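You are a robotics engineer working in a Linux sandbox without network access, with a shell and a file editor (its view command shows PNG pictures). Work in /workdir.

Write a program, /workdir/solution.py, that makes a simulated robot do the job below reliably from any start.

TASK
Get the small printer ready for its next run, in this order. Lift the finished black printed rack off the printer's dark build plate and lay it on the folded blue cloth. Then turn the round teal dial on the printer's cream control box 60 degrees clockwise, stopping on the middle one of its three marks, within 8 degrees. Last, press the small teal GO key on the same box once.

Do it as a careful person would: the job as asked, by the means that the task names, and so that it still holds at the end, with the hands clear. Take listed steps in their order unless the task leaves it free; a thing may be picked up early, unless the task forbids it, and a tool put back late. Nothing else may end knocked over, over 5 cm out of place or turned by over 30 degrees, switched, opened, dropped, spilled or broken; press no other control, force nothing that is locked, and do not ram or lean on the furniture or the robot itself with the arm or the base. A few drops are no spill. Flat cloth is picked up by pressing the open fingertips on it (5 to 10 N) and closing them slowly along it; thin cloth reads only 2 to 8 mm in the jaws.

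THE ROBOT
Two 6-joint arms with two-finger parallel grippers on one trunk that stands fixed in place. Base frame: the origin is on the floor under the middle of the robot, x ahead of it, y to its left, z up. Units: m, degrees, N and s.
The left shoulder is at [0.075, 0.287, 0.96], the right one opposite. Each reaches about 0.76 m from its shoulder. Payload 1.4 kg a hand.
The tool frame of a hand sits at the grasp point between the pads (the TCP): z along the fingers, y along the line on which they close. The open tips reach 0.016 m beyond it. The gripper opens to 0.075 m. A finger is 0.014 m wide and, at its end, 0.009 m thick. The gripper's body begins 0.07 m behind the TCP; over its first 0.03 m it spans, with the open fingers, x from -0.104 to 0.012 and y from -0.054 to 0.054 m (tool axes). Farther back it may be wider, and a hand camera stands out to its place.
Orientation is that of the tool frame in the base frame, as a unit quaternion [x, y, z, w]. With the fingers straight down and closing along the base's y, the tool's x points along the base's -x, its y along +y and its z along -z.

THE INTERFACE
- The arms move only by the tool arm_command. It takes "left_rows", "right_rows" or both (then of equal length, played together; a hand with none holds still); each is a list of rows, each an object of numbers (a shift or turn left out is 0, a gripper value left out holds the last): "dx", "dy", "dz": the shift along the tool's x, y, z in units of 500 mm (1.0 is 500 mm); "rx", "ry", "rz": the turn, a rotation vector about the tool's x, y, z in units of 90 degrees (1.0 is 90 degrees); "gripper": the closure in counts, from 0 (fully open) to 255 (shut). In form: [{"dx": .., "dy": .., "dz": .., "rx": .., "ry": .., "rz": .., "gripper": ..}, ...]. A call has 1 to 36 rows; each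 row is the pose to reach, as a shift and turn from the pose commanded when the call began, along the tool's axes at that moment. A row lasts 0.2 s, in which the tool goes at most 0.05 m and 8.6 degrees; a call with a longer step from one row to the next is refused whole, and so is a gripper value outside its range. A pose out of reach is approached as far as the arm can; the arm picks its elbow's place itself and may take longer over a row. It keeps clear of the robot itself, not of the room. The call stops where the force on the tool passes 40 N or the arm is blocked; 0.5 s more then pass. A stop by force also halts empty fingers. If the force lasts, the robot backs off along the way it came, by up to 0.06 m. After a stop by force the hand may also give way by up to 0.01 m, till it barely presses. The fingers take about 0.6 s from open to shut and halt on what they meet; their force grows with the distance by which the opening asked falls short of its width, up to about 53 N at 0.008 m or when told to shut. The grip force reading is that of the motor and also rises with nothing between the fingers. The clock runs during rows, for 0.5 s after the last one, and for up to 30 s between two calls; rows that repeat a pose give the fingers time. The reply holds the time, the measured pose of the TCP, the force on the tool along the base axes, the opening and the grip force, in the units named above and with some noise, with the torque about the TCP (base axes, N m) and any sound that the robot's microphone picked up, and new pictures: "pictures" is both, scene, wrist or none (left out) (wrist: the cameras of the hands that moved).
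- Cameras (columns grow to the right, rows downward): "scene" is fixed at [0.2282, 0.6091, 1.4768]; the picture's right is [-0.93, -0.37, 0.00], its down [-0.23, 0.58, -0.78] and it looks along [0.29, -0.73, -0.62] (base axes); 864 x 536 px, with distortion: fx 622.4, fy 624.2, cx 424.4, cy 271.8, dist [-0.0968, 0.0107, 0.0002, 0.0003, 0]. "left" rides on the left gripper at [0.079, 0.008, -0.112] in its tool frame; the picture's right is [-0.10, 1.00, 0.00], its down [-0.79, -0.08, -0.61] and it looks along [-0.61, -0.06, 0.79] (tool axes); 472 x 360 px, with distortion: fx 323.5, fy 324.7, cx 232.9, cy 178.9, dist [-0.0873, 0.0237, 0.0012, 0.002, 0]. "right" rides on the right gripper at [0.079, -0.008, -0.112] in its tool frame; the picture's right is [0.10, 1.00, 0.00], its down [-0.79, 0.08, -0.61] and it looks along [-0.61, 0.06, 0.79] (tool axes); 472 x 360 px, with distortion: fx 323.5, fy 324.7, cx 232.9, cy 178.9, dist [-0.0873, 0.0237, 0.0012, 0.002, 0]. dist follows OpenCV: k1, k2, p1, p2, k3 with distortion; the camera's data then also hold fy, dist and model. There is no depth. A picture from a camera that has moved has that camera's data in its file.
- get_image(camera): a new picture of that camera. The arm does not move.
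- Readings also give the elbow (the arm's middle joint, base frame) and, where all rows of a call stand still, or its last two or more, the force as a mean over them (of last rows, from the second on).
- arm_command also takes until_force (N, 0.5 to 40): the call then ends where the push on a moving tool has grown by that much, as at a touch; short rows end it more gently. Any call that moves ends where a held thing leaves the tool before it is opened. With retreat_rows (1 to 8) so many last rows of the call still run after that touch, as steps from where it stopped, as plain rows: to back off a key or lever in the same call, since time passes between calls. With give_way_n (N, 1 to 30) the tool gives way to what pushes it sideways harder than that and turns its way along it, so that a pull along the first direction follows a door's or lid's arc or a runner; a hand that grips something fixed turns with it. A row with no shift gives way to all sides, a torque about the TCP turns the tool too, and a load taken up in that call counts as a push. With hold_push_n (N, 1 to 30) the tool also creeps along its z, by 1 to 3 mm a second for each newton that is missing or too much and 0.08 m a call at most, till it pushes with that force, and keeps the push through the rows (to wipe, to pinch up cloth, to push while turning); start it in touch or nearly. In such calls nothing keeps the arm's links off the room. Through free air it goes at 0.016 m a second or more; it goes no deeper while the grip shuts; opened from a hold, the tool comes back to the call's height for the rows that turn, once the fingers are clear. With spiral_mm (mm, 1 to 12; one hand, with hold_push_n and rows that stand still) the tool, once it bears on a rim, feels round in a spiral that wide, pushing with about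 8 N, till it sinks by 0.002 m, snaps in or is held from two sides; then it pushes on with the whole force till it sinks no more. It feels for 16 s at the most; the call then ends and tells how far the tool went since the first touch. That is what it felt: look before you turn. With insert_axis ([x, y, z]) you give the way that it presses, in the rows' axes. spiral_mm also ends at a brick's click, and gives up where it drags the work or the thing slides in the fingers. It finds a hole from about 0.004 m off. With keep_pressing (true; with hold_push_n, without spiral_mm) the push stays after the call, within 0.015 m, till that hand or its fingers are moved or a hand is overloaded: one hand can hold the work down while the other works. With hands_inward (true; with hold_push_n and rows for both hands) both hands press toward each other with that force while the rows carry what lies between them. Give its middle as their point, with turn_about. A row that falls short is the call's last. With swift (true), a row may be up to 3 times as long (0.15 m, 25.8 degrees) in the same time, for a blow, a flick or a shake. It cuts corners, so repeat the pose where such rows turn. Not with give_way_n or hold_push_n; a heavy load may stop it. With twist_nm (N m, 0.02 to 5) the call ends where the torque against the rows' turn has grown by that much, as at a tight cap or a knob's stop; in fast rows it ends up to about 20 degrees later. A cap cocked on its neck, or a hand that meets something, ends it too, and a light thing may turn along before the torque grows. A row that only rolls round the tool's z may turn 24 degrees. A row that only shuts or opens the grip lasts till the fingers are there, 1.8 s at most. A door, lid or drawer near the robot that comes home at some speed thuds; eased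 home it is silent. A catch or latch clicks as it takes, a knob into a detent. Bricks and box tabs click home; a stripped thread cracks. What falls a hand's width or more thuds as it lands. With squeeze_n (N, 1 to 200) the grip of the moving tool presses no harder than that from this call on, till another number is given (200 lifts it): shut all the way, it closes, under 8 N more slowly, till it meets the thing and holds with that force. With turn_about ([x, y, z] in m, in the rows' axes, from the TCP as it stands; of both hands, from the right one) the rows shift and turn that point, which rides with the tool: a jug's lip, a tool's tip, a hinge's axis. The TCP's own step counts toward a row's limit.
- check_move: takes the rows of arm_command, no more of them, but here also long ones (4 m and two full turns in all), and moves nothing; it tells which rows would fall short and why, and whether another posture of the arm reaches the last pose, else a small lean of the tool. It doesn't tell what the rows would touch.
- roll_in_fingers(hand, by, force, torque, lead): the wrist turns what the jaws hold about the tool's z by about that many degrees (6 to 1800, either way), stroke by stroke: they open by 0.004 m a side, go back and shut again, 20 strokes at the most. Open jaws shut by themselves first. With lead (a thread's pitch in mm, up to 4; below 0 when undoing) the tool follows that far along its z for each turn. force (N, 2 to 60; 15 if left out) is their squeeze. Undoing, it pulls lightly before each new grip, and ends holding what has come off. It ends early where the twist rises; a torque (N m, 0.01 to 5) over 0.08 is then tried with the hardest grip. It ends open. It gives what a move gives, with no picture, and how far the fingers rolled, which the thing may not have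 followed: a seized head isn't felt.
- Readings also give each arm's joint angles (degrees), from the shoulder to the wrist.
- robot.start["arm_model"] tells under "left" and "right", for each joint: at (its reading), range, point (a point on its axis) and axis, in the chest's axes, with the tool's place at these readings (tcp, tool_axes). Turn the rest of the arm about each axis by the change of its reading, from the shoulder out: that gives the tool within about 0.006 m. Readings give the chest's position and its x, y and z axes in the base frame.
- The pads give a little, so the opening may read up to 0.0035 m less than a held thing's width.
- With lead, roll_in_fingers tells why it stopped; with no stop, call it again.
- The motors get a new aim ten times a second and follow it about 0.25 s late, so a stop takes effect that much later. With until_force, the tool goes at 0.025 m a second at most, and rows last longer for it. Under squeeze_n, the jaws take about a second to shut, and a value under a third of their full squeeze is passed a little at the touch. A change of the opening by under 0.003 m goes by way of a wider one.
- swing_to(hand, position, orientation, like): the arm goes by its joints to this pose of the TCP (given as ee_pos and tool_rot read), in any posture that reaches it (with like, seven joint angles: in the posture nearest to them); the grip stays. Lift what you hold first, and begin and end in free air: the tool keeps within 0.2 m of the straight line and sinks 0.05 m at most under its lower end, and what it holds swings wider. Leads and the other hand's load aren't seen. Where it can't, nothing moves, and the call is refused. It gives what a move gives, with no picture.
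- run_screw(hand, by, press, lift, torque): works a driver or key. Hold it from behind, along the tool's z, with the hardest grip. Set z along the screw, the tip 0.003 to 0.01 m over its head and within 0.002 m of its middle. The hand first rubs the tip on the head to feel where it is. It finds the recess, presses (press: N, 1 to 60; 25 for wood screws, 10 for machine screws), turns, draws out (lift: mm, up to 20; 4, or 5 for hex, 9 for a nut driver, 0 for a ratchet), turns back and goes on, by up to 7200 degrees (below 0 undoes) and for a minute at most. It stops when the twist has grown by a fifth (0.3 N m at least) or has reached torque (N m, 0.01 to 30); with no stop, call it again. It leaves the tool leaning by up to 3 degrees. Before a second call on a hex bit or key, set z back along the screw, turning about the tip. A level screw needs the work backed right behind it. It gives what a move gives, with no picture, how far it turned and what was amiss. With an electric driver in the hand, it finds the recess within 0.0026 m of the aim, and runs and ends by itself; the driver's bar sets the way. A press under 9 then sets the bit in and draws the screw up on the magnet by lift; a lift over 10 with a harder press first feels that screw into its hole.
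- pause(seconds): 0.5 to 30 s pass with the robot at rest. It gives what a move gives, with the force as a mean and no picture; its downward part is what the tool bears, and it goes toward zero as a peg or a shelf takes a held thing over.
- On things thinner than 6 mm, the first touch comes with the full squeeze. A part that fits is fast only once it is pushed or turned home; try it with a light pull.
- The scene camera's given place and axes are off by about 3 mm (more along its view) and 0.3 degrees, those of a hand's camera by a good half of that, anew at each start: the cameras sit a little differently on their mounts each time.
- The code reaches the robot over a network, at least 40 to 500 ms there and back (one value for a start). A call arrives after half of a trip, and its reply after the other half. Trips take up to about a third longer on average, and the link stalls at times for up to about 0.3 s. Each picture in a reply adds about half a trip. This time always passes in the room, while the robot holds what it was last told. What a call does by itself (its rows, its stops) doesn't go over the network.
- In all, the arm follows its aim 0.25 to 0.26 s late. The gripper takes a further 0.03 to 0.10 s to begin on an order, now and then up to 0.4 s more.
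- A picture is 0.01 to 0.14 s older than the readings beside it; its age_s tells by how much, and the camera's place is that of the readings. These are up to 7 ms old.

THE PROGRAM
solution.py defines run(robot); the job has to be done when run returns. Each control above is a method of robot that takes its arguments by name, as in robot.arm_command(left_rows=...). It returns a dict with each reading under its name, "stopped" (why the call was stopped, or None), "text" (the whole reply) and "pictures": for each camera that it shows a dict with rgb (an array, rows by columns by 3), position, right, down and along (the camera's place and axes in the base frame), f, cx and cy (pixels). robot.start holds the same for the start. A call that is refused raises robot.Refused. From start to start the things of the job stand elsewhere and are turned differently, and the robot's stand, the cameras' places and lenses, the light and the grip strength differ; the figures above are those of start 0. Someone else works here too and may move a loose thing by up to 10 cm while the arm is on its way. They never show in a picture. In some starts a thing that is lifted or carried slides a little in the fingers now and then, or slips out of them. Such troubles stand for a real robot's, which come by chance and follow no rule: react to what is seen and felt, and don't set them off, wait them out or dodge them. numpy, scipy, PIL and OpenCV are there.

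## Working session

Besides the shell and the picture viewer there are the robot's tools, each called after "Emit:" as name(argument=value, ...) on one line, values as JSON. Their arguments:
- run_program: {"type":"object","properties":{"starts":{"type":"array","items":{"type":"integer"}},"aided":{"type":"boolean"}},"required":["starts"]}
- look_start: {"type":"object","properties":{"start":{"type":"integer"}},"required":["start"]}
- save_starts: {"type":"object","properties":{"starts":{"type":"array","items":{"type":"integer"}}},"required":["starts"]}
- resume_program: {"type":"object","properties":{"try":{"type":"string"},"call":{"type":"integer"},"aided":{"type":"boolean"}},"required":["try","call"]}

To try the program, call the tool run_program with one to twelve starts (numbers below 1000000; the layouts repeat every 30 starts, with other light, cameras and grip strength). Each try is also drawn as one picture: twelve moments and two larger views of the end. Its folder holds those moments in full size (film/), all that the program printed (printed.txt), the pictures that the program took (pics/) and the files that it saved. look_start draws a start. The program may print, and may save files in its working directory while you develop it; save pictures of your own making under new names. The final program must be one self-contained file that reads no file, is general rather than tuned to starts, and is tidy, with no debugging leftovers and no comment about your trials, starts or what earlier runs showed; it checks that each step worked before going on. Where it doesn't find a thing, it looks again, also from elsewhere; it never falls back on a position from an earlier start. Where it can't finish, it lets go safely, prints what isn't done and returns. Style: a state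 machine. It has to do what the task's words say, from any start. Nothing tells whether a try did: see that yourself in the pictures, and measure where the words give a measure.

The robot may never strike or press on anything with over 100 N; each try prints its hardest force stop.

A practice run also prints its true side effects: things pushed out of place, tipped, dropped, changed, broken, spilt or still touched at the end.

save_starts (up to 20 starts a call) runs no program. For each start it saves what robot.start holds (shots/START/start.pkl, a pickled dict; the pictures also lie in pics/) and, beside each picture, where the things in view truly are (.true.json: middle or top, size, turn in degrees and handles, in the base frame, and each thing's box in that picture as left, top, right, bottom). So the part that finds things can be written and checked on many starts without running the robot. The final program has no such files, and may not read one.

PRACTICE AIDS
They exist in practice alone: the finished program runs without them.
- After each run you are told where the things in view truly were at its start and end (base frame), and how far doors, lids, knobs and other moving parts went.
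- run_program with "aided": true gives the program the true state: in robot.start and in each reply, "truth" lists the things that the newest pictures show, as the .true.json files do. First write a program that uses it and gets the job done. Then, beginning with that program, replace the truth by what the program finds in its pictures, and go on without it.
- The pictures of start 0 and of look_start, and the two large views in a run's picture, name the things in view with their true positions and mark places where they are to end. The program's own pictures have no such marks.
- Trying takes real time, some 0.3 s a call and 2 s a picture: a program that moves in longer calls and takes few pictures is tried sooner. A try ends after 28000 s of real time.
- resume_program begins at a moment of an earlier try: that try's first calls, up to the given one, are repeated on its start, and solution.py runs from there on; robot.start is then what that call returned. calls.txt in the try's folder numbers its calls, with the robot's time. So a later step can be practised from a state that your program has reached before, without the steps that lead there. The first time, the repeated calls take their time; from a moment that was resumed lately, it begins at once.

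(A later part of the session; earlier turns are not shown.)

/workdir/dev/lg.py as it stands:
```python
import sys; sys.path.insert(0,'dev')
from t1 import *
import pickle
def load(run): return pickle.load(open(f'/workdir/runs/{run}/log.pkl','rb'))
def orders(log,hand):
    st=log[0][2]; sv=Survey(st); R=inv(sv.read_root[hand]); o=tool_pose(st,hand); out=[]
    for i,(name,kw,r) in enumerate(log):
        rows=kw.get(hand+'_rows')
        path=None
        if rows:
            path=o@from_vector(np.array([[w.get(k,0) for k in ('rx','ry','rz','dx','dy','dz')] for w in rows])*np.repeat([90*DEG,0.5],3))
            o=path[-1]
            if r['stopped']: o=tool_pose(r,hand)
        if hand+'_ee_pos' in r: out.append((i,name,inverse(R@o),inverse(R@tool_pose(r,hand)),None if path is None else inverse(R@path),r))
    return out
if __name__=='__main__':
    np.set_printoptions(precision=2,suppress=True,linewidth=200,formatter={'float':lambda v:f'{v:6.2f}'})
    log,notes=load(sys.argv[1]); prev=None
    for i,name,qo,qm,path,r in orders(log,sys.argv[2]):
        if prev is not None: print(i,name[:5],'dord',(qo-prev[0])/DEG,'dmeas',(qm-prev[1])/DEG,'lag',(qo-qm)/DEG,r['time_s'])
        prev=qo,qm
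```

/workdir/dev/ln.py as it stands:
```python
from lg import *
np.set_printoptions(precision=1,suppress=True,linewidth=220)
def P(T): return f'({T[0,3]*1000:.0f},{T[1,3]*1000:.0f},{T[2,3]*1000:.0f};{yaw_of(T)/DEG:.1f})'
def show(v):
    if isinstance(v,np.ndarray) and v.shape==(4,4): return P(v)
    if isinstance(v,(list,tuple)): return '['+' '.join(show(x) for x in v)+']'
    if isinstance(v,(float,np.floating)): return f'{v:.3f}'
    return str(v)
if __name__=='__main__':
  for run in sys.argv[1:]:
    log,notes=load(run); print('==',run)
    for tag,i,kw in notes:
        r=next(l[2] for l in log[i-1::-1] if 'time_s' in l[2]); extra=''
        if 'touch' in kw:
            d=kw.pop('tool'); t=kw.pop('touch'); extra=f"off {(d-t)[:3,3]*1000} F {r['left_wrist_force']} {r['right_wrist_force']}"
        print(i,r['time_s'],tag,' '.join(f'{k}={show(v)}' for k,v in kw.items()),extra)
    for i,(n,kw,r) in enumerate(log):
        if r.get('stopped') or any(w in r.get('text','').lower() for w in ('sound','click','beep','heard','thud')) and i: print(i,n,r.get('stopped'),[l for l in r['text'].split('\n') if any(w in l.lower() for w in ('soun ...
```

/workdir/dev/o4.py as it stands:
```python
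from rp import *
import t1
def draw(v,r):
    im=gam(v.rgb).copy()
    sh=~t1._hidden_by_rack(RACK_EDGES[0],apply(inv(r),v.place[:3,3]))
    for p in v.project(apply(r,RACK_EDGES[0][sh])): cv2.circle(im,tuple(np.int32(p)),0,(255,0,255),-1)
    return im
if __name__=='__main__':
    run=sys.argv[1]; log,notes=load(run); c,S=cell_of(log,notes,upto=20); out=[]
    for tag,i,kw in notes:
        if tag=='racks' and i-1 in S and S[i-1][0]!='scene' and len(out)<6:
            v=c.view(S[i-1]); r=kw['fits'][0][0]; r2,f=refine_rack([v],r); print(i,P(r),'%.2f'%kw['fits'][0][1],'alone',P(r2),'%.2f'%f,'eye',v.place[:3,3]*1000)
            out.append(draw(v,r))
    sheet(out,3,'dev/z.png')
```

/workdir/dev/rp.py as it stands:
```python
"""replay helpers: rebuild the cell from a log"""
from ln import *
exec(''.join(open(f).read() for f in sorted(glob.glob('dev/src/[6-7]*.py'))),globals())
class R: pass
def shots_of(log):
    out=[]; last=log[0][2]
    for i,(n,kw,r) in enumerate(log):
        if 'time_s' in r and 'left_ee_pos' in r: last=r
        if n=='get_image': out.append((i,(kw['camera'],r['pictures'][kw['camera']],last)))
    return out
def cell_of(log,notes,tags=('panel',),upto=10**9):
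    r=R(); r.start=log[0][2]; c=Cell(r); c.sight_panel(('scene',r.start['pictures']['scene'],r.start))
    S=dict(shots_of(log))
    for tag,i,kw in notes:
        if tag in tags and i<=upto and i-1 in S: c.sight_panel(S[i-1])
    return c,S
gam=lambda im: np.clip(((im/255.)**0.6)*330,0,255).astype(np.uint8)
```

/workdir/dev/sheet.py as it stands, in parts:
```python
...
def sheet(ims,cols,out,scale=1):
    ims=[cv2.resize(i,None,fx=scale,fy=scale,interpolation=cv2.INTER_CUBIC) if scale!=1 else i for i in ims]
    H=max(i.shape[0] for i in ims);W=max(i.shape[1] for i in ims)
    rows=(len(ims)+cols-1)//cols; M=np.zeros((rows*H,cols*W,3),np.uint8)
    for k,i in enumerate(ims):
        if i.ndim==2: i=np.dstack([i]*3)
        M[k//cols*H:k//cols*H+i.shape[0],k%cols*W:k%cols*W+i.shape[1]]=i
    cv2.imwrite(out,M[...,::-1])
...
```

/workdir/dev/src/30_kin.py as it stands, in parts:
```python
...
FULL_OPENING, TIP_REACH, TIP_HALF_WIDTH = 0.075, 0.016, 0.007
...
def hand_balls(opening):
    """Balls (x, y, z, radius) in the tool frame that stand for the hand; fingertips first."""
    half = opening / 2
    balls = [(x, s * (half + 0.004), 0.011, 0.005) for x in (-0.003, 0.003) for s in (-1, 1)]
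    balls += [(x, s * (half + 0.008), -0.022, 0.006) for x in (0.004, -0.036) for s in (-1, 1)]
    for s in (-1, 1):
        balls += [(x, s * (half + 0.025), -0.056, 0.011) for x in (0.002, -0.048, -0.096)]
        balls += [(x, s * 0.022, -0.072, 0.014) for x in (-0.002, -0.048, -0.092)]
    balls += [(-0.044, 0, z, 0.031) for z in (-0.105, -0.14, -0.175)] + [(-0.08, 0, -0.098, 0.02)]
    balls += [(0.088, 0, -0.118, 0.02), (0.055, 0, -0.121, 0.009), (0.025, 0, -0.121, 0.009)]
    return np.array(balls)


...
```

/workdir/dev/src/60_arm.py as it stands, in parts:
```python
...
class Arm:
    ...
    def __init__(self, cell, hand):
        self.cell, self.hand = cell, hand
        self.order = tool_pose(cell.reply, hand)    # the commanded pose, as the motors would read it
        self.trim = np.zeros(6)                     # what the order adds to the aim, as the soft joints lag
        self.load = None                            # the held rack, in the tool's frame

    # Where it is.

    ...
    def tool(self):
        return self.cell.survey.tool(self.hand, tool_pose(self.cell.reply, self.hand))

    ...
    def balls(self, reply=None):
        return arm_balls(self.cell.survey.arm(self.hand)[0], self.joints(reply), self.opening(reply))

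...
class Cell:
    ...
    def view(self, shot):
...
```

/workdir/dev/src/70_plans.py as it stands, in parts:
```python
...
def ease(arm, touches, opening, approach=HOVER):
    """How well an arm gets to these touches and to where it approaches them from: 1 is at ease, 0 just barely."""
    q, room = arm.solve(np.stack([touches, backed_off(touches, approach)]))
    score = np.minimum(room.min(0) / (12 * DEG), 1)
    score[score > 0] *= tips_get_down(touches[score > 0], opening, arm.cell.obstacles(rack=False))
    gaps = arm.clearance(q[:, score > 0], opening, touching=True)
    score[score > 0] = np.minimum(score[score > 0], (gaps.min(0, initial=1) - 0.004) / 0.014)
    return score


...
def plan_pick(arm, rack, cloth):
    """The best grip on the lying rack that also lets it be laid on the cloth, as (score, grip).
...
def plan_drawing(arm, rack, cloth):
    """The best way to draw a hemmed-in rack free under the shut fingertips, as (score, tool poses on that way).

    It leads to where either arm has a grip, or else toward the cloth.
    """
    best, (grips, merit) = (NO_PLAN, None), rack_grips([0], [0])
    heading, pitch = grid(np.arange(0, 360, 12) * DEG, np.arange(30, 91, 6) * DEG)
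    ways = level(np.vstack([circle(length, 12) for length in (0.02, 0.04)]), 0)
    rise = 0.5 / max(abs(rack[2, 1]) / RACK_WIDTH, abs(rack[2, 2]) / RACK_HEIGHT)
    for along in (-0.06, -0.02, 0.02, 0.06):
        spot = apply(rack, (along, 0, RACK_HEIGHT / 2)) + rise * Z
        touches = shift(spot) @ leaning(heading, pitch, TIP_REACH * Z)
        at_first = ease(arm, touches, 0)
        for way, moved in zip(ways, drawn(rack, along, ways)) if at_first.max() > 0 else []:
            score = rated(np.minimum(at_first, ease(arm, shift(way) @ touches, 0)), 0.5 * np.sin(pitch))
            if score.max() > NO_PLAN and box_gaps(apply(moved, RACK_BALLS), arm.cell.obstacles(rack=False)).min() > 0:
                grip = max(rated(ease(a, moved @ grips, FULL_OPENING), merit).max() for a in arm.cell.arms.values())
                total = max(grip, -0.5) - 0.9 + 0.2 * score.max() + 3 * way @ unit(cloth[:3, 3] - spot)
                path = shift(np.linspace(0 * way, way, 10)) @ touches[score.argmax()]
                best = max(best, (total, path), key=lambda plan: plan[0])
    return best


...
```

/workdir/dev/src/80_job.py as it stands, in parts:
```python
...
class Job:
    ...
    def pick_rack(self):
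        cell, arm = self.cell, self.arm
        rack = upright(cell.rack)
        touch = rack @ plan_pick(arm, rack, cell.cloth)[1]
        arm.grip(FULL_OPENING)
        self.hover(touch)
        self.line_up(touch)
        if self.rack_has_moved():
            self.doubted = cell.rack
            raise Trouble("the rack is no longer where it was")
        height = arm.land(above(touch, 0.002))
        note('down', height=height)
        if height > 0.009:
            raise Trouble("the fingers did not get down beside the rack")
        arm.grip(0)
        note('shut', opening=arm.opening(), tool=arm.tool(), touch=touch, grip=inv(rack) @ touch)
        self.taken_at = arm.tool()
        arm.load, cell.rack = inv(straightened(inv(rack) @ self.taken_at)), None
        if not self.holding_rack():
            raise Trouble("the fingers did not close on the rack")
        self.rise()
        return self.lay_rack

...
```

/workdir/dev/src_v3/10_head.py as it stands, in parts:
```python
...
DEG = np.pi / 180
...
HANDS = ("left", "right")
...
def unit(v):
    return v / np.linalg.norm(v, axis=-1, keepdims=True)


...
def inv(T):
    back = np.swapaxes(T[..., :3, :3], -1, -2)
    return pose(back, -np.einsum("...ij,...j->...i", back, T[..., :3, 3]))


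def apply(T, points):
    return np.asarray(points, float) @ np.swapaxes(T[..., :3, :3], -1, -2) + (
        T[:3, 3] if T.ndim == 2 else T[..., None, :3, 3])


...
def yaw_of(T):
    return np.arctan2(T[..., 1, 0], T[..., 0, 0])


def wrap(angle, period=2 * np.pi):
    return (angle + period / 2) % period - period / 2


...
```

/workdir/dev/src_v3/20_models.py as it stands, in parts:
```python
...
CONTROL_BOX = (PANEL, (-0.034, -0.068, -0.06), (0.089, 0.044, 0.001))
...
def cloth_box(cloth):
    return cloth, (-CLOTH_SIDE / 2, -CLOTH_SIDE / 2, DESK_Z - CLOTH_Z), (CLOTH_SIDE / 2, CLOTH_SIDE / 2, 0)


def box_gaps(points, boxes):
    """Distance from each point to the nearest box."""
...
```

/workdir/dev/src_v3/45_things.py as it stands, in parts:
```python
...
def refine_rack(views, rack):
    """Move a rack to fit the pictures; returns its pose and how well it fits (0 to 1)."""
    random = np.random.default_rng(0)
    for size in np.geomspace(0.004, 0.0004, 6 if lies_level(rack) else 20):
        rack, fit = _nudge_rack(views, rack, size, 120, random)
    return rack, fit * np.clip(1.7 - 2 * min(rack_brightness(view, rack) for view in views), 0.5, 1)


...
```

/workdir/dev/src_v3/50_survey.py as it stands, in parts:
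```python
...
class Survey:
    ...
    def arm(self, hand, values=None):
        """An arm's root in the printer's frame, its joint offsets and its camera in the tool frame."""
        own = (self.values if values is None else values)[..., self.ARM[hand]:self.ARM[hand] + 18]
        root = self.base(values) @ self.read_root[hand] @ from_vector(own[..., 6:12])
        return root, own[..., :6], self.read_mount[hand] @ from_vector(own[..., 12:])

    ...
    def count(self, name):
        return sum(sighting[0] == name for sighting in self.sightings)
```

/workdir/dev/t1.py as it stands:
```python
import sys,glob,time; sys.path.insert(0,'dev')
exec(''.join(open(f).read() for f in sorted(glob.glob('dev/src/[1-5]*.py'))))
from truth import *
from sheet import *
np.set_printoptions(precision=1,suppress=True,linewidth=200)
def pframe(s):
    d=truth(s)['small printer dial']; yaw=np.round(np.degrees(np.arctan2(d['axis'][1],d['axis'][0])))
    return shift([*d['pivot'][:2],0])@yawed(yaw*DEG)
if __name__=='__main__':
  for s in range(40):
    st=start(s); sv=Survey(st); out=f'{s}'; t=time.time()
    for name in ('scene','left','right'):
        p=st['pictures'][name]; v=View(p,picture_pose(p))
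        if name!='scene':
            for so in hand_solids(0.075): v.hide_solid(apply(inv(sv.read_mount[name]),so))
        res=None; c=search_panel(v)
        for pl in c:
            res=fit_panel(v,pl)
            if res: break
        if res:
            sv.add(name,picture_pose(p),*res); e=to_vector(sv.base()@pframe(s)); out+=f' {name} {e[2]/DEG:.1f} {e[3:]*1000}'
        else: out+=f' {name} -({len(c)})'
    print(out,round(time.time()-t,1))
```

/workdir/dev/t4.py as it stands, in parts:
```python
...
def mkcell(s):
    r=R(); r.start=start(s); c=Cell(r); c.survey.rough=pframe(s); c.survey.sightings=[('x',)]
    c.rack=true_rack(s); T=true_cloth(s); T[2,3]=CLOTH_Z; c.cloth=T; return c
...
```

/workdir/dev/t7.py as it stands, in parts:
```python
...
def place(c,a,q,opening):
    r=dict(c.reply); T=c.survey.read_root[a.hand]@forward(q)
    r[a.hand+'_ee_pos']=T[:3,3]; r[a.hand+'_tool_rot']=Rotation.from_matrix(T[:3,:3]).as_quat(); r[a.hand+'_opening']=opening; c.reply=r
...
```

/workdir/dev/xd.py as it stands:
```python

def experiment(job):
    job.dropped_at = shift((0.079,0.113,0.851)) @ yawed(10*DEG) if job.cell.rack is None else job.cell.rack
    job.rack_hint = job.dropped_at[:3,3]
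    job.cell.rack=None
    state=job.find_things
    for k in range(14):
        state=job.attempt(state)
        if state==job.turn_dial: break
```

```bash
cd /workdir; python dev/ln.py 036_start10 | cut -c1-200; cat > dev/o9.py <<'E'
from o4 import *
base,run=sys.argv[1:3]
log0,notes0=load(base); c,S0=cell_of(log0,notes0,upto=20)
log,notes=load(run); S=dict(shots_of(log)); out=[]
for i in map(int,sys.argv[3:]):
    v=c.view(S[i-1]); kw=[k for t,j,k in notes if j==i and t in('racks','hover')][-1]; r=kw['rack'] if 'rack' in kw else kw['fits'][0][0]
    out.append(draw(v,r)); print(run,i,S[i-1][0],P(r),'pitch %.0f roll %.0f'%(np.degrees(np.arcsin(r[2,0])),np.degrees(np.arctan2(r[2,1],r[2,2]))))
sheet(out,3,'dev/z.png')
E
```

```text
== 036_start10
3 194.1 cloth cloth=(4,184,780;45.0) match=0.728 
5 196.7 racks fits=[[(-15,-264,850;90.0) 0.304] [(146,133,760;90.9) 0.261]] 
8 207.6 racks fits=[[(98,80,766;2.1) 0.551] [(98,80,767;1.9) 0.547]] 
12 244.5 racks fits=[[(97,80,769;1.9) 0.591] [(97,80,768;1.7) 0.589]] 
12 244.5 options scores=[-inf 0.468] 
18 288.7 press height=0.015 bearing=0.020 off [ 7.4 -1.   2.6] F [-0.6, 0.4, 0.0] [0.7, 1.5, 3.3]
19 291.5 drawn way=[ 0. 40.  0.] bearing=0.024 off [ 16.6 -10.    3.4] F [0.2, 0.1, -0.2] [1.8, 0.1, 4.9]
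23 297.6 cloth cloth=(2,186,780;45.0) match=0.106 
26 305.9 cloth cloth=(-2,190,780;45.0) match=0.701 
30 317.6 cloth cloth=(-8,196,780;45.0) match=0.890 
32 320.3 racks fits=[[(-44,453,760;44.7) 0.442] [(-15,133,780;-49.0) 0.330]] 
35 330.9 racks fits=[[(108,110,768;10.7) 0.555] [(108,110,768;11.0) 0.549]] 
39 367.6 racks fits=[[(108,111,770;11.2) 0.609] [(108,110,771;11.1) 0.608]] 
39 367.6 options scores=[-0.377 0.447] 
45 412.0 press height=0.014 bearing=0.019 off [8.1 0.2 1.5] F [-0.1, -0.9, -0.2] [-0.2, -0.3, 5.1]
46 414.8 drawn way=[-34.6  20.    0. ] bearing=0.022 off [20.6 -4.8  1.3] F [0.5, 0.5, -0.4] [5.1, 2.6, 2.3]
50 421.1 cloth cloth=(-22,198,780;45.0) match=0.063 
53 429.2 cloth cloth=(-20,202,780;45.0) match=0.777 
55 431.8 racks fits=[[(-15,-264,850;90.0) 0.303] [(-64,139,780;128.2) 0.267]] 
58 440.6 racks fits=[[(88,122,767;15.0) 0.709] [(88,122,766;14.8) 0.708]] 
62 471.1 racks fits=[[(88,122,768;15.0) 0.695] [(88,122,768;15.1) 0.694]] 
62 471.1 options scores=[0.261] 
71 515.3 racks fits=[[(-15,-264,850;90.2) 0.311] [(147,88,760;91.3) 0.218]] 
71 515.3 hover rack=(88,122,768;15.0) seen=(92,127,769;15.5) fit=0.877 own=0.877 
72 524.7 down height=0.022 
72 524.7 trouble text=the fingers did not get down beside the rack 
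78 533.5 cloth cloth=(-26,226,780;18.0) match=0.002 
81 541.4 cloth cloth=(-20,204,780;45.0) match=0.757 
83 543.9 racks fits=[[(-111,182,780;-52.0) 0.353] [(-15,-264,850;90.0) 0.303]] 
86 553.3 racks fits=[[(88,122,767;15.0) 0.703] [(88,122,767;15.0) 0.703]] 
90 586.3 racks fits=[[(88,122,768;15.1) 0.681] [(88,122,768;15.0) 0.679]] 
90 586.3 options scores=[0.299] 
103 636.2 racks fits=[[(-15,-264,850;90.0) 0.297] [(53,-98,850;8.2) 0.232]] 
103 636.2 hover rack=(88,122,768;15.1) seen=(93,127,769;15.3) fit=0.880 own=0.880 
105 646.8 down height=0.021 
105 646.8 trouble text=the fingers did not get down beside the rack 
111 655.2 cloth cloth=(-28,226,780;18.0) match=0.003 
114 663.0 cloth cloth=(-20,204,780;45.0) match=0.759 
116 665.7 racks fits=[[(-15,-264,850;90.0) 0.304] [(-64,139,780;128.2) 0.270]] 
119 676.9 racks fits=[[(88,122,766;15.1) 0.702] [(88,122,767;15.0) 0.700]] 
123 710.4 racks fits=[[(88,122,768;15.1) 0.689] [(88,122,768;14.9) 0.687]] 
123 710.4 options scores=[0.303] 
132 754.6 racks fits=[[(-52,446,760;44.1) 0.438] [(-15,-264,850;90.0) 0.317]] 
132 754.6 hover rack=(88,122,768;15.1) seen=(92,127,769;15.3) fit=0.905 own=0.905 
133 765.3 down height=0.020 
133 765.3 trouble text=the fingers did not get down beside the rack 
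139 773.9 cloth cloth=(-46,242,780;87.0) match=0.002 
142 781.8 cloth cloth=(-20,204,780;45.0) match=0.749 
144 784.4 racks fits=[[(-15,-264,850;90.0) 0.308] [(-15,-185,850;90.0) 0.271]] 
147 793.7 racks fits=[[(88,122,767;15.1) 0.708] [(88,122,768;15.1) 0.706]] 
151 826.4 racks fits=[[(88,122,768;15.3) 0.704] [(88,122,770;15.2) 0.688]] 
151 826.4 options scores=[0.266] 
```

```bash
cd /workdir; python dev/o9.py 033_start10 036_start10 58 62 71 86 90 103; cat > dev/t19.py <<'E'
from rp import *
np.set_printoptions(precision=1,suppress=True,linewidth=220)
base,run=sys.argv[1:3]
log0,notes0=load(base); c,S0=cell_of(log0,notes0,upto=20)
log,notes=load(run)
for tag,i,kw in notes:
    if tag=='down' and kw['height']>0.009:
        k=i-1
        r0=next(l[2] for l in log[k-1::-1] if l[0]=='pause'); r1=log[k+1][2]
        c.reply=r1; a=c.arms['right']; T=a.tool(); B=c.survey.base()[:3,:3]
        F=B@(np.array(r1['right_wrist_force'])-r0['right_wrist_force']); M=B@(np.array(r1['right_ft_torque'])-r0['right_ft_torque'])
        p=np.cross(F,M)/(F@F)
        cen,rad=a.balls(); cl=[k for t,j,k in notes if t=='cloth' and j<i][-1]['cloth']; rk=[k for t,j,k in notes if t=='hover' and j<=i][-1]
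        print(run,i,'tcp',T[:3,3]*1000,'x',T[:3,0]*10,'y',T[:3,1]*10,'z',T[:3,2]*10,'F',F,'M',M*10,'line (tool)',T[:3,:3].T@p*1000,T[:3,:3].T@F)
        print('   box gaps',(box_gaps(cen,[CONTROL_BOX])-rad)[:8]*1000,'cloth',(box_gaps(cen,[cloth_box(cl)])-rad)[:8]*1000)
        for w in ('rack','seen'): print('   ',w,'tips in rack',apply(inv(rk[w]),cen[:4]).ravel()*1000)
E
python dev/t19.py 033_start10 036_start10
```

```text
036_start10 58 right (88,122,767;15.0) pitch -4 roll 10
036_start10 62 right (88,122,768;15.0) pitch -4 roll 10
036_start10 71 right (88,122,768;15.0) pitch -4 roll 10
036_start10 86 right (88,122,767;15.0) pitch -4 roll 10
036_start10 90 right (88,122,768;15.1) pitch -4 roll 9
036_start10 103 right (88,122,768;15.1) pitch -4 roll 9
036_start10 72 tcp [ 38.  100.2 813.3] x [-8.7 -1.3 -4.7] y [-2.2  9.6  1.5] z [ 4.4  2.4 -8.7] F [ 4.2 -0.9  8.2] M [-5.2  1.2 -2.7] line (tool) [ 12.  -32.5 -13.1] [-7.5 -0.6 -5.5]
   box gaps [14.4 94.  13.6 93.2  6.3 92.8 14.  99.6] cloth [66.4 26.3 62.7 23.5 71.5 51.3 99.5 70.7]
    rack tips in rack [-49.5 -42.4  35.2 -47.7  40.2  33.8 -54.5 -42.4  31.9 -52.7  40.3  30.6]
    seen tips in rack [-54.9 -44.7  37.1 -52.4  37.9  32.6 -60.  -44.7  33.8 -57.4  37.9  29.4]
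036_start10 105 tcp [ 38.3 102.2 811.8] x [-8.6 -1.4 -4.9] y [-2.4  9.6  1.5] z [ 4.5  2.5 -8.6] F [-0.1  0.   7.7] M [-3.1  1.  -1.1] line (tool) [ 16.9 -35.9 -15.7] [-3.7  1.2 -6.7]
   box gaps [ 16.6  96.   15.8  95.1   6.   93.8  14.9 101.3] cloth [66.7 25.  63.1 22.  71.  49.4 98.9 69.6]
    rack tips in rack [-47.7 -41.   33.4 -47.3  41.7  32.6 -52.7 -41.   30.1 -52.2  41.7  29.3]
    seen tips in rack [-53.7 -43.5  34.9 -52.9  39.1  30.8 -58.7 -43.6  31.6 -57.9  39.   27.5]
036_start10 133 tcp [ 39.3 101.5 811.3] x [-8.6 -1.4 -4.8] y [-2.4  9.6  1.5] z [ 4.4  2.4 -8.6] F [ 1.3 -0.3  7.4] M [-5.4  0.2 -2.5] line (tool) [ 11.6 -63.1 -14.5] [-4.6  0.5 -5.9]
   box gaps [ 15.8  95.2  14.9  94.4   5.2  93.1  13.6 100.3] cloth [67.6 24.2 64.  21.3 71.7 48.9 99.6 68.8]
    rack tips in rack [-47.1 -42.2  33.1 -46.1  40.5  31.9 -52.1 -42.2  29.8 -51.1  40.5  28.6]
    seen tips in rack [-52.3 -45.1  34.3 -50.9  37.5  30.5 -57.3 -45.1  31.  -56.   37.5  27.2]
```

View /workdir/dev/z.png

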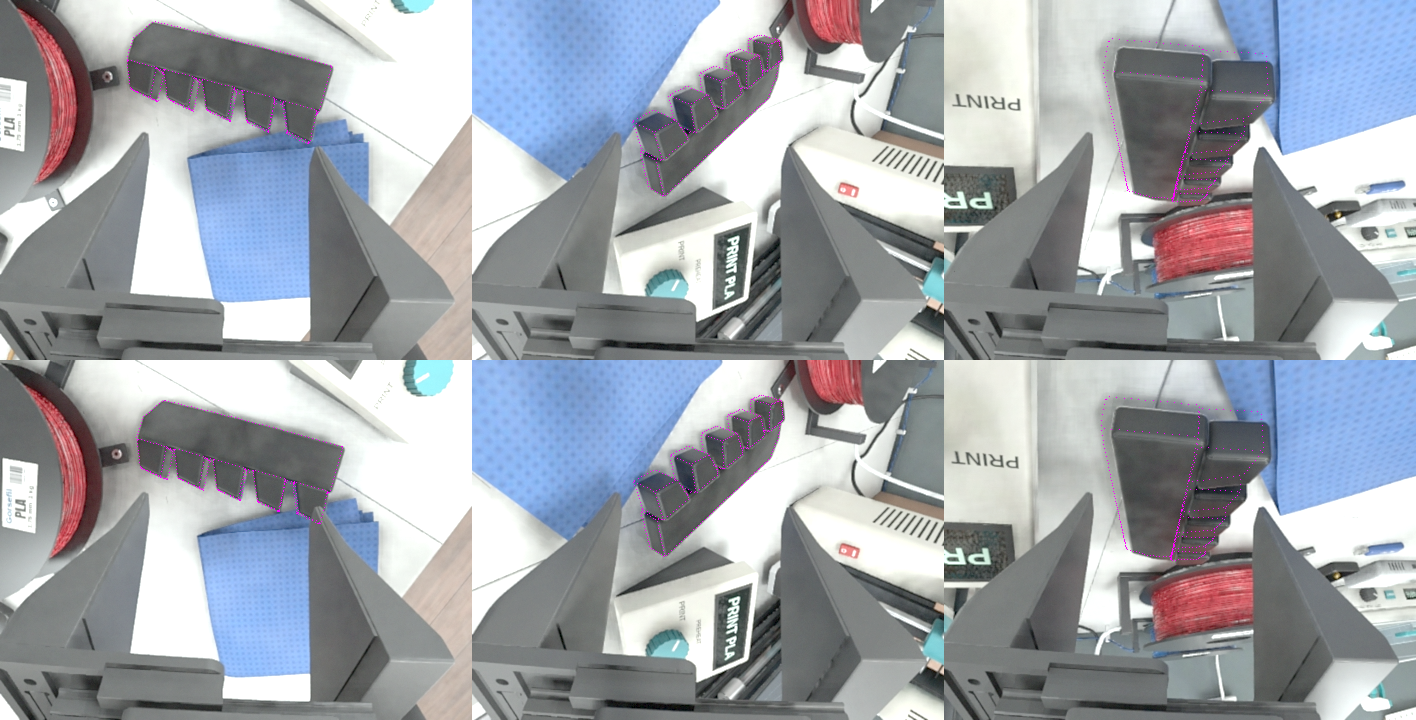

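```bash
cd /workdir; cat > dev/t20.py <<'E'
from rp import *
import os
for d in sorted(glob.glob('runs/0[23]*')):
    run=os.path.basename(d)
    if run<'028' or not os.path.exists(d+'/log.pkl'): continue
    try: log,notes=load(run)
    except Exception as e: continue
    if not any(t=='panel' for t,_,_ in notes[:2]): continue
    hv=[(i,kw) for t,i,kw in notes if t=='hover'][:2]
    for i,kw in hv:
        c,S=cell_of(log,notes,upto=i)
        v=c.view(S[i-1]); r,f=refine_rack([v],kw['rack']); c.reply=S[i-1][2]; T=c.arms[S[i-1][0]].tool()
        p=apply(inv(kw['rack']),T[:3,3])*(1,0,0)+0.015*Z
        d=T[:3,:3].T@(apply(r,p)-apply(kw['rack'],p))
        nx=next(((t,k) for t,j,k in notes if j>i and t in('shut','trouble')),None)
        lat=(nx[1]['tool'][:3,3]-nx[1]['touch'][:3,3])@T[:3,1]*1000 if nx and nx[0]=='shut' else np.nan
        print(run,i,P(kw['rack']),'fit %.2f lateral %.1f dyaw %.1f | after shut %.1f'%(f,d[1]*1000,wrap(yaw_of(r)-yaw_of(kw['rack']))/DEG,lat),flush=True)
E
python dev/t20.py
```

```text
028_start44 36 (73,-189,850;0.0) fit 0.76 lateral -1.1 dyaw -1.1 | after shut -0.2
028_start45 44 (72,-189,850;0.2) fit 0.60 lateral -2.0 dyaw -1.5 | after shut -2.7
028_start49 35 (104,-305,850;174.5) fit 0.57 lateral 0.6 dyaw 0.5 | after shut -0.3
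028_start52 39 (73,-188,850;0.3) fit 0.59 lateral -1.1 dyaw -1.2 | after shut -1.3
028_start53 37 (75,-190,850;-0.3) fit 0.50 lateral 4.6 dyaw 0.1 | after shut -1.2
028_start55 39 (5,-239,850;-81.4) fit 0.38 lateral -28.8 dyaw 1.7 | after shut 1.4
028_start55 68 (4,-241,850;-81.4) fit 0.16 lateral -1.9 dyaw 1.9 | after shut 1.6
028_start56 35 (4,-176,850;96.9) fit 0.32 lateral 0.2 dyaw -0.2 | after shut 1.1
028_start57 40 (74,-191,850;-0.1) fit 0.36 lateral 1.6 dyaw 1.7 | after shut -1.4
028_start58 40 (107,-310,850;2.7) fit 0.60 lateral -1.2 dyaw -0.2 | after shut -0.5
028_start58 68 (96,-215,850;4.8) fit 0.74 lateral 5.0 dyaw 2.5 | after shut 0.6
028_start59 45 (71,-190,850;-0.4) fit 0.63 lateral 1.4 dyaw 0.4 | after shut -1.3
029_start10 40 (73,-189,850;-0.1) fit 0.52 lateral -0.7 dyaw 0.2 | after shut -2.9
029_start12 38 (73,-190,850;-0.2) fit 0.16 lateral 2.1 dyaw 0.5 | after shut -2.2
029_start14 37 (72,-188,850;0.3) fit 0.84 lateral -0.4 dyaw -2.7 | after shut -1.1
029_start18 38 (74,-188,850;0.2) fit 0.36 lateral -3.0 dyaw -3.8 | after shut -1.9
029_start20 54 (76,-190,850;0.2) fit 0.33 lateral 11.7 dyaw -2.9 | after shut -1.8
029_start22 37 (73,-189,850;-0.2) fit 0.62 lateral 5.7 dyaw 3.5 | after shut -2.5
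029_start22 69 (88,-154,850;-1.4) fit 0.55 lateral 1.0 dyaw 1.2 | after shut -1.8
029_start23 37 (72,-189,850;-0.2) fit 0.70 lateral -1.2 dyaw 0.2 | after shut -0.4
029_start26 38 (7,-173,850;96.9) fit 0.32 lateral 1.6 dyaw 0.4 | after shut 2.4
029_start26 72 (-78,-1,760;106.0) fit 0.71 lateral -1.4 dyaw -1.8 | after shut 1.7
029_start29 38 (74,-188,850;-0.1) fit 0.73 lateral -3.8 dyaw -0.2 | after shut -2.5
029_start30 41 (75,-189,850;-0.2) fit 0.66 lateral 4.4 dyaw 4.3 | after shut -0.5
029_start36 36 (12,-173,850;87.3) fit 0.27 lateral -1.2 dyaw -0.9 | after shut 4.2
029_start8 40 (22,-195,850;94.2) fit 0.18 lateral 3.8 dyaw 1.0 | after shut 4.3
030_start18 39 (71,-190,850;-0.1) fit 0.63 lateral 3.8 dyaw -0.7 | after shut -1.1
030_start22 42 (72,-189,850;-0.4) fit 0.59 lateral 4.1 dyaw 0.2 | after shut -1.1
030_start26 43 (3,-176,850;97.1) fit 0.31 lateral -0.6 dyaw 0.8 | after shut -0.6
031_start12 40 (72,-190,850;-0.1) fit 0.65 lateral 0.1 dyaw 0.2 | after shut -1.8
031_start12 79 (130,99,762;-12.2) fit 0.81 lateral 1.3 dyaw -0.0 | after shut -0.1
031_start20 40 (72,-191,850;0.1) fit 0.41 lateral 5.5 dyaw 4.6 | after shut -1.0
031_start20 79 (103,-76,839;23.1) fit 0.61 lateral 0.4 dyaw 0.2 | after shut 0.7
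031_start22 40 (71,-189,850;-0.5) fit 0.48 lateral -0.8 dyaw -1.7 | after shut -1.2
031_start23 38 (73,-188,850;-0.3) fit 0.68 lateral 1.6 dyaw 0.6 | after shut -2.6
031_start23 68 (81,-144,850;1.2) fit 0.67 lateral 3.1 dyaw -0.1 | after shut -0.0
031_start29 38 (73,-188,850;-0.5) fit 0.60 lateral -1.4 dyaw 0.6 | after shut -2.2
031_start29 112 (110,-52,807;-6.3) fit 0.67 lateral 3.6 dyaw -1.5 | after shut nan
031_start8 38 (22,-196,850;94.1) fit 0.28 lateral 3.6 dyaw 1.7 | after shut 2.1
031_start8 72 (112,-5,810;165.2) fit 1.14 lateral -0.5 dyaw 0.0 | after shut -1.2
032_start13 39 (47,-212,850;-76.2) fit 0.20 lateral -0.7 dyaw 10.5 | after shut 2.0
032_start13 64 (16,-205,850;-87.8) fit 0.30 lateral -1.2 dyaw -2.3 | after shut 2.3
032_start21 49 (84,-208,850;6.6) fit 0.51 lateral 9.3 dyaw -2.3 | after shut -3.7
032_start21 78 (74,-188,850;0.5) fit 0.55 lateral -0.7 dyaw 0.2 | after shut -3.3
032_start25 39 (53,-257,850;-77.5) fit 0.24 lateral -26.4 dyaw 5.5 | after shut 2.0
032_start25 68 (7,-238,850;-80.9) fit 0.26 lateral 3.1 dyaw -0.4 | after shut 2.3
032_start27 35 (102,-190,850;-3.1) fit 0.48 lateral -11.5 dyaw 0.6 | after shut -1.2
032_start27 59 (73,-188,850;0.2) fit 0.35 lateral 1.1 dyaw 3.2 | after shut -1.4
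033_start10 43 (72,-189,850;-0.3) fit 0.54 lateral 1.6 dyaw 0.3 | after shut -1.7
033_start10 85 (96,87,771;-2.8) fit 0.55 lateral 2.2 dyaw -0.1 | after shut nan
033_start14 38 (72,-187,850;0.2) fit 0.81 lateral -3.5 dyaw -0.6 | after shut -1.5
033_start14 74 (83,107,759;10.8) fit 0.88 lateral 2.8 dyaw 0.3 | after shut nan
033_start18 43 (72,-190,850;-0.0) fit 0.58 lateral 5.9 dyaw -0.3 | after shut -2.0
033_start18 79 (-20,139,780;31.7) fit 0.77 lateral -0.4 dyaw 0.3 | after shut 0.7
033_start26 42 (2,-177,850;97.0) fit 0.28 lateral 1.4 dyaw -0.5 | after shut 0.2
033_start26 76 (108,137,793;163.8) fit 0.82 lateral 3.4 dyaw -0.1 | after shut -1.3
033_start30 42 (73,-189,850;-0.4) fit 0.68 lateral -4.4 dyaw 2.6 | after shut -1.6
033_start36 38 (10,-175,850;87.0) fit 0.25 lateral 2.4 dyaw 2.1 | after shut 1.6
033_start36 69 (92,-105,852;154.8) fit 0.73 lateral 5.1 dyaw -0.5 | after shut 1.6
034_start65 43 (15,-183,850;-82.9) fit 0.56 lateral 0.0 dyaw -1.5 | after shut 3.8
034_start66 39 (9,-174,850;87.5) fit 0.27 lateral 1.6 dyaw -1.6 | after shut 3.5
034_start71 41 (72,-189,850;-0.1) fit 0.39 lateral -2.3 dyaw -0.2 | after shut -2.2
034_start75 35 (73,-189,850;0.1) fit 0.62 lateral 1.2 dyaw -1.7 | after shut -0.7
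034_start75 64 (90,-141,850;3.3) fit 0.28 lateral -3.3 dyaw -0.2 | after shut -2.4
034_start76 44 (34,-243,850;94.6) fit 0.22 lateral 2.5 dyaw -0.7 | after shut 2.8
034_start77 39 (8,-261,850;87.1) fit 0.29 lateral 0.4 dyaw -1.4 | after shut 1.0
034_start77 70 (10,-253,850;88.3) fit 0.33 lateral 1.2 dyaw 2.0 | after shut 2.0
034_start79 35 (56,-280,850;174.5) fit 0.99 lateral -2.8 dyaw -0.9 | after shut 1.4
034_start88 37 (108,-305,850;3.4) fit 0.32 lateral -2.2 dyaw 5.0 | after shut -1.0
```

```bash
cd /workdir; python - <<'E'
def sub(f,a,b):
    s=open(f).read(); assert s.count(a)==1,(f,a,s.count(a)); open(f,'w').write(s.replace(a,b))
sub('dev/src/30_kin.py','''    for s in (-1, 1):
        balls += [(x, s * (half + 0.025), -0.056, 0.011)''','''    for s in (-1, 1):
        balls += [(x, s * (half + 0.017), -0.038, 0.009) for x in (0.002, -0.02)]
        balls += [(x, s * (half + 0.025), -0.056, 0.011)''')
sub('dev/src/70_plans.py','(gaps.min(0, initial=1) - 0.004) / 0.014','(gaps.min(0, initial=1) - 0.004 - arm.caution) / 0.014')
sub('dev/src/60_arm.py','''        self.load = None                            # the held rack, in the tool's frame
''','''        self.load = None                            # the held rack, in the tool's frame
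        self.caution = 0.0                          # more room to be kept at a touch, since the hand met something
''')
J='dev/src/80_job.py'
sub(J,'''        if height > 0.009:
            raise''','''        arm.caution = arm.caution + 0.004 if height > 0.009 else 0.0
        if arm.caution:
            raise''')
sub('dev/src/70_plans.py',"total = max(grip, -0.5) - 0.9 + 0.2 * score.max() + 3 * way @ unit(cloth[:3, 3] - spot)","total = max(grip, -0.5) - 1.5 + 10 * abs(along) + 0.2 * score.max() + 3 * way @ unit(cloth[:3, 3] - spot)")
E
export OMP_NUM_THREADS=1 OPENBLAS_NUM_THREADS=1; python dev/t7.py | cut -c1-150 | sed -n '1p;5,9p;16,20p;29p'; python - <<'E'
import sys; sys.path.insert(0,'dev')
from t7 import *
import pickle
c=mkcell(10); place(c,c.arms['left'],np.array([45,-15,95,70,0,0])*DEG,0.075); place(c,c.arms['right'],np.array([-45,-15,95,70,0,0])*DEG,0.075)
log,notes=pickle.load(open('runs/036_start10/log.pkl','rb'))
for j in (12,39,62):
    E=[kw for t,i,kw in notes if t=='racks' and i==j][-1]['fits'][0][0]; c.rack=E; c.cloth=[kw for t,i,kw in notes if t=='cloth' and i<j][-1]['cloth']
    for h in HANDS:
        sc,g=plan_pick(c.arms[h],E,c.cloth); sd,path=plan_drawing(c.arms[h],E,c.cloth)
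        print(j,h,sc,None if g is None else (g[:3,3]*1000,np.degrees(np.arcsin(-g[2,2]))),sd,apply(inv(E),apply(path[0],TIP_REACH*Z))[0]*1000,(path[-1]-path[0])[:2,3]*1000)
E
```

```text
 0 sc1.22 rack(72,-188,-0) p 24 x -48 lay(-7,158,-14) (106,-115,0) (120,65,0) room 14 gap 11 dial h-42 p75 0.7
 4 sc1.27 rack(72,-188,-0) p 24 x -40 lay(-13,223,41) (106,-115,8) (120,65,8) room 15 gap 9 dial h-54 p85 0.8
 5 sc0.42 rack(14,-182,-83) p 27 x -79 lay(-14,229,2) (106,-115,-16) (120,65,-16) room 13 gap 9 dial h-42 p75 0.7
 6 sc0.69 rack(9,-173,87) p 27 x  72 lay(-27,198,-144) (106,-115,164) (120,65,180) room 16 gap 11 dial h-54 p85 0.8
 7 sc1.22 rack(72,-188,-0) p 24 x -48 lay(-35,147,-48) (106,-115,0) (120,65,-16) room 14 gap 11 dial h-42 p75 0.7
 8 sc1.31 rack(23,-192,94) p 33 x  40 lay(-10,190,166) (106,-115,164) (120,65,164) room 12 gap 9 dial h-54 p85 0.9
15 sc0.90 rack(72,-187,-0) p 21 x -80 lay(-30,291,43) (106,-115,0) (120,65,8) room 16 gap 9 dial h-24 p70 0.7
16 sc0.67 rack(9,-196,96) p 24 x  72 lay(-9,286,-172) (106,-115,164) (120,65,164) room 18 gap 9 dial h-42 p75 0.7
17 sc0.99 rack(8,-258,87) p 30 x  56 lay(-30,162,-160) (106,-115,164) (120,65,172) room 18 gap 10 dial h-54 p85 0.9
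18 sc1.40 rack(72,-187,-0) p 30 x -24 lay(-35,156,35) (106,-115,-0) (120,65,8) room 16 gap 9 dial h-54 p85 0.9
19 sc1.32 rack(56,-312,174) p 27 x  32 lay(-24,229,-138) (106,-115,-172) (120,65,-172) room 9 gap 9 dial h138 p80 0.6
28 sc0.78 rack(108,-305,4) p 27 x -56 lay(-15,175,40) NO WAY dial h60 p55 0.2
12 left -inf None 0.17335330366226126 -61.127822423569 [ 0. 40.]
12 right -inf None 0.16214108396732452 -61.326361355244245 [ 0. 40.]
39 left -1.0074962507880527 (array([-71.7,   1.4,  24.3]), np.float64(44.999999999999986)) 0.06584773115432116 -60.970605640109156 [-34.6  20. ]
39 right -0.6074962507880474 (array([-71.7,   1.4,  24.3]), np.float64(44.999999999999986)) 0.05299808199593767 -61.21753740030025 [-34.6  20. ]
62 left -0.4707958216463751 (array([-79.9,   0.3,  24.3]), np.float64(45.00000000000001)) -0.2066548908246933 -20.742366262160626 [-10.   17.3]
62 right -0.04790389107407789 (array([-79.9,   0.3,  24.3]), np.float64(45.00000000000001)) -0.2236191519642502 -21.042684123549677 [-10.   17.3]
```

```bash
cd /workdir; sed -i 's/for x in (0.002, -0.02)\]/for x in (-0.004, -0.025)]/' dev/src/30_kin.py; python dev/t7.py | cut -c1-150 | sed -n '1p;5,9p;16,20p;29p';  python dev/mkres.py 033_start10 73 dev/xd.py
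```

```text
 0 sc1.30 rack(72,-188,-0) p 21 x -40 lay(-7,158,-14) (106,-115,0) (120,65,0) room 16 gap 11 dial h-42 p75 0.8
 4 sc1.39 rack(72,-188,-0) p 21 x -24 lay(-13,223,34) (106,-115,0) (120,65,8) room 12 gap 9 dial h-54 p85 1.0
 5 sc0.42 rack(14,-182,-83) p 27 x -79 lay(-14,229,2) (106,-115,-16) (120,65,-16) room 13 gap 9 dial h-42 p75 0.9
 6 sc0.69 rack(9,-173,87) p 27 x  72 lay(-27,198,-144) (106,-115,164) (120,65,180) room 16 gap 11 dial h-54 p85 1.0
 7 sc1.30 rack(72,-188,-0) p 21 x -40 lay(-35,147,-48) (106,-115,-0) (120,65,-16) room 16 gap 11 dial h-42 p75 1.0
 8 sc1.31 rack(23,-192,94) p 33 x  40 lay(-10,190,166) (106,-115,164) (120,65,164) room 12 gap 9 dial h-54 p85 1.1
15 sc1.09 rack(72,-187,-0) p 18 x -64 lay(-30,291,43) (106,-115,0) (120,65,8) room 13 gap 9 dial h-24 p70 0.5
16 sc0.67 rack(9,-196,96) p 24 x  72 lay(-9,286,-172) (106,-115,164) (120,65,164) room 18 gap 9 dial h-42 p75 0.9
17 sc0.99 rack(8,-258,87) p 30 x  56 lay(-30,162,-160) (106,-115,164) (120,65,172) room 18 gap 10 dial h-54 p85 1.2
18 sc1.40 rack(72,-187,-0) p 30 x -24 lay(-35,156,35) (106,-115,-0) (120,65,8) room 16 gap 9 dial h-54 p85 0.8
19 sc1.35 rack(56,-312,174) p 21 x  24 lay(-24,229,-152) (106,-115,-172) (120,65,-172) room 14 gap 9 dial h138 p80 0.7
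28 sc0.78 rack(108,-305,4) p 27 x -56 lay(-15,175,40) NO WAY dial h60 p55 0.3
```

Emit:
resume_program(try="033_start10", call=73)

```text
start 10: the program ran to its end; ended at 644 s after 115 calls; force stops 0; side effects: none; picture: runs/037_start10/film.png
truly, at the start (base frame, m): printed tool rack middle [0.684, -0.134, 0.86], turned 45.0 degrees; folded cleaning cloth middle [0.373, 0.081, 0.77], turned 88.0 degrees; small printer dial middle [0.5, -0.053, 0.803], turned to 0.0 degrees (shut 0.0, open 120.0); go key middle [0.527, -0.094, 0.794], slid to -0.0 (shut 0.0, open 0.002); small printer type key middle [0.549, -0.074, 0.805], slid to -0.0 (shut 0.0, open 0.002); small printer feed tube middle [0.62, 0.087, 1.117]; usb stick middle [0.332, 0.354, 0.764], turned -25.0 degrees; crimson pla spool middle [0.52, 0.308, 0.81], turned -25.0 degrees; nozzle dish middle [0.392, 0.414, 0.767], turned 45.0 degrees
truly, at the end (base frame, m): printed tool rack middle [0.333, 0.077, 0.79], turned 137.0 degrees; folded cleaning cloth middle [0.335, 0.087, 0.77], turned 84.0 degrees; small printer dial middle [0.5, -0.053, 0.803], turned to 0.0 degrees (shut 0.0, open 120.0); go key middle [0.527, -0.094, 0.794], slid to -0.0 (shut 0.0, open 0.002); art brush middle [0.175, 0.501, 0.765], turned -43.0 degrees; marker pen middle [0.18, 0.534, 0.769], turned -48.0 degrees; printed enclosure middle [0.314, 0.484, 0.771], turned -45.0 degrees; printed plaque middle [0.231, 0.564, 0.767], turned -45.0 degrees; dryer dial middle [0.334, 0.563, 0.784], turned to 0.0 degrees (shut 0.0, open 120.0); dryer start key middle [0.294, 0.612, 0.786], slid to -0.0 (shut 0.0, open 0.002); small printer type key middle [0.549, -0.074, 0.805], slid to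 -0.0 (shut 0.0, open 0.002); usb stick middle [0.332, 0.354, 0.764], turned -25.0 degrees; filler tin middle [0.162, 0.636, 0.771], turned -45.0 degrees; crimson pla spool middle [0.52, 0.308, 0.81], turned -25.0 degrees; brass nozzle middle [0.383, 0.405, 0.769], turned -45.0 degrees; brass nozzle middle [0.4, 0.422, 0.769], turned -45.0 degrees
truly, parts that move: small printer dial turns from 0 (shut) to 120 (open) degrees: 0 at the start, 0 to 0 on the way, 0 at the end; go key slides from 0 (shut) to 2 (open) mm: -0 at the start, -0 to -0 on the way, -0 at the end; small printer type key slides from 0 (shut) to 2 (open) mm: -0 at the start, -0 to -0 on the way, -0 at the end; small printer power switch turns from -12 (shut) to 12 (open) degrees: 12 at the start, 12 to 12 on the way, 12 at the end; dryer dial turns from 0 (shut) to 120 (open) degrees: 0 at the start, 0 to 0 on the way, 0 at the end; dryer start key slides from 0 (shut) to 2 (open) mm: -0 at the start, -0 to -0 on the way, -0 at the end; small printer head slides from -15 (shut) to 210 (open) mm: 0 at the start, 0 to 0 on the way, 0 at the end; small printer bed slides from 0 (shut) to 170 (open) mm: 0.1 at the start, 0.1 to 0.1 on the way, 0.1 at the end
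```

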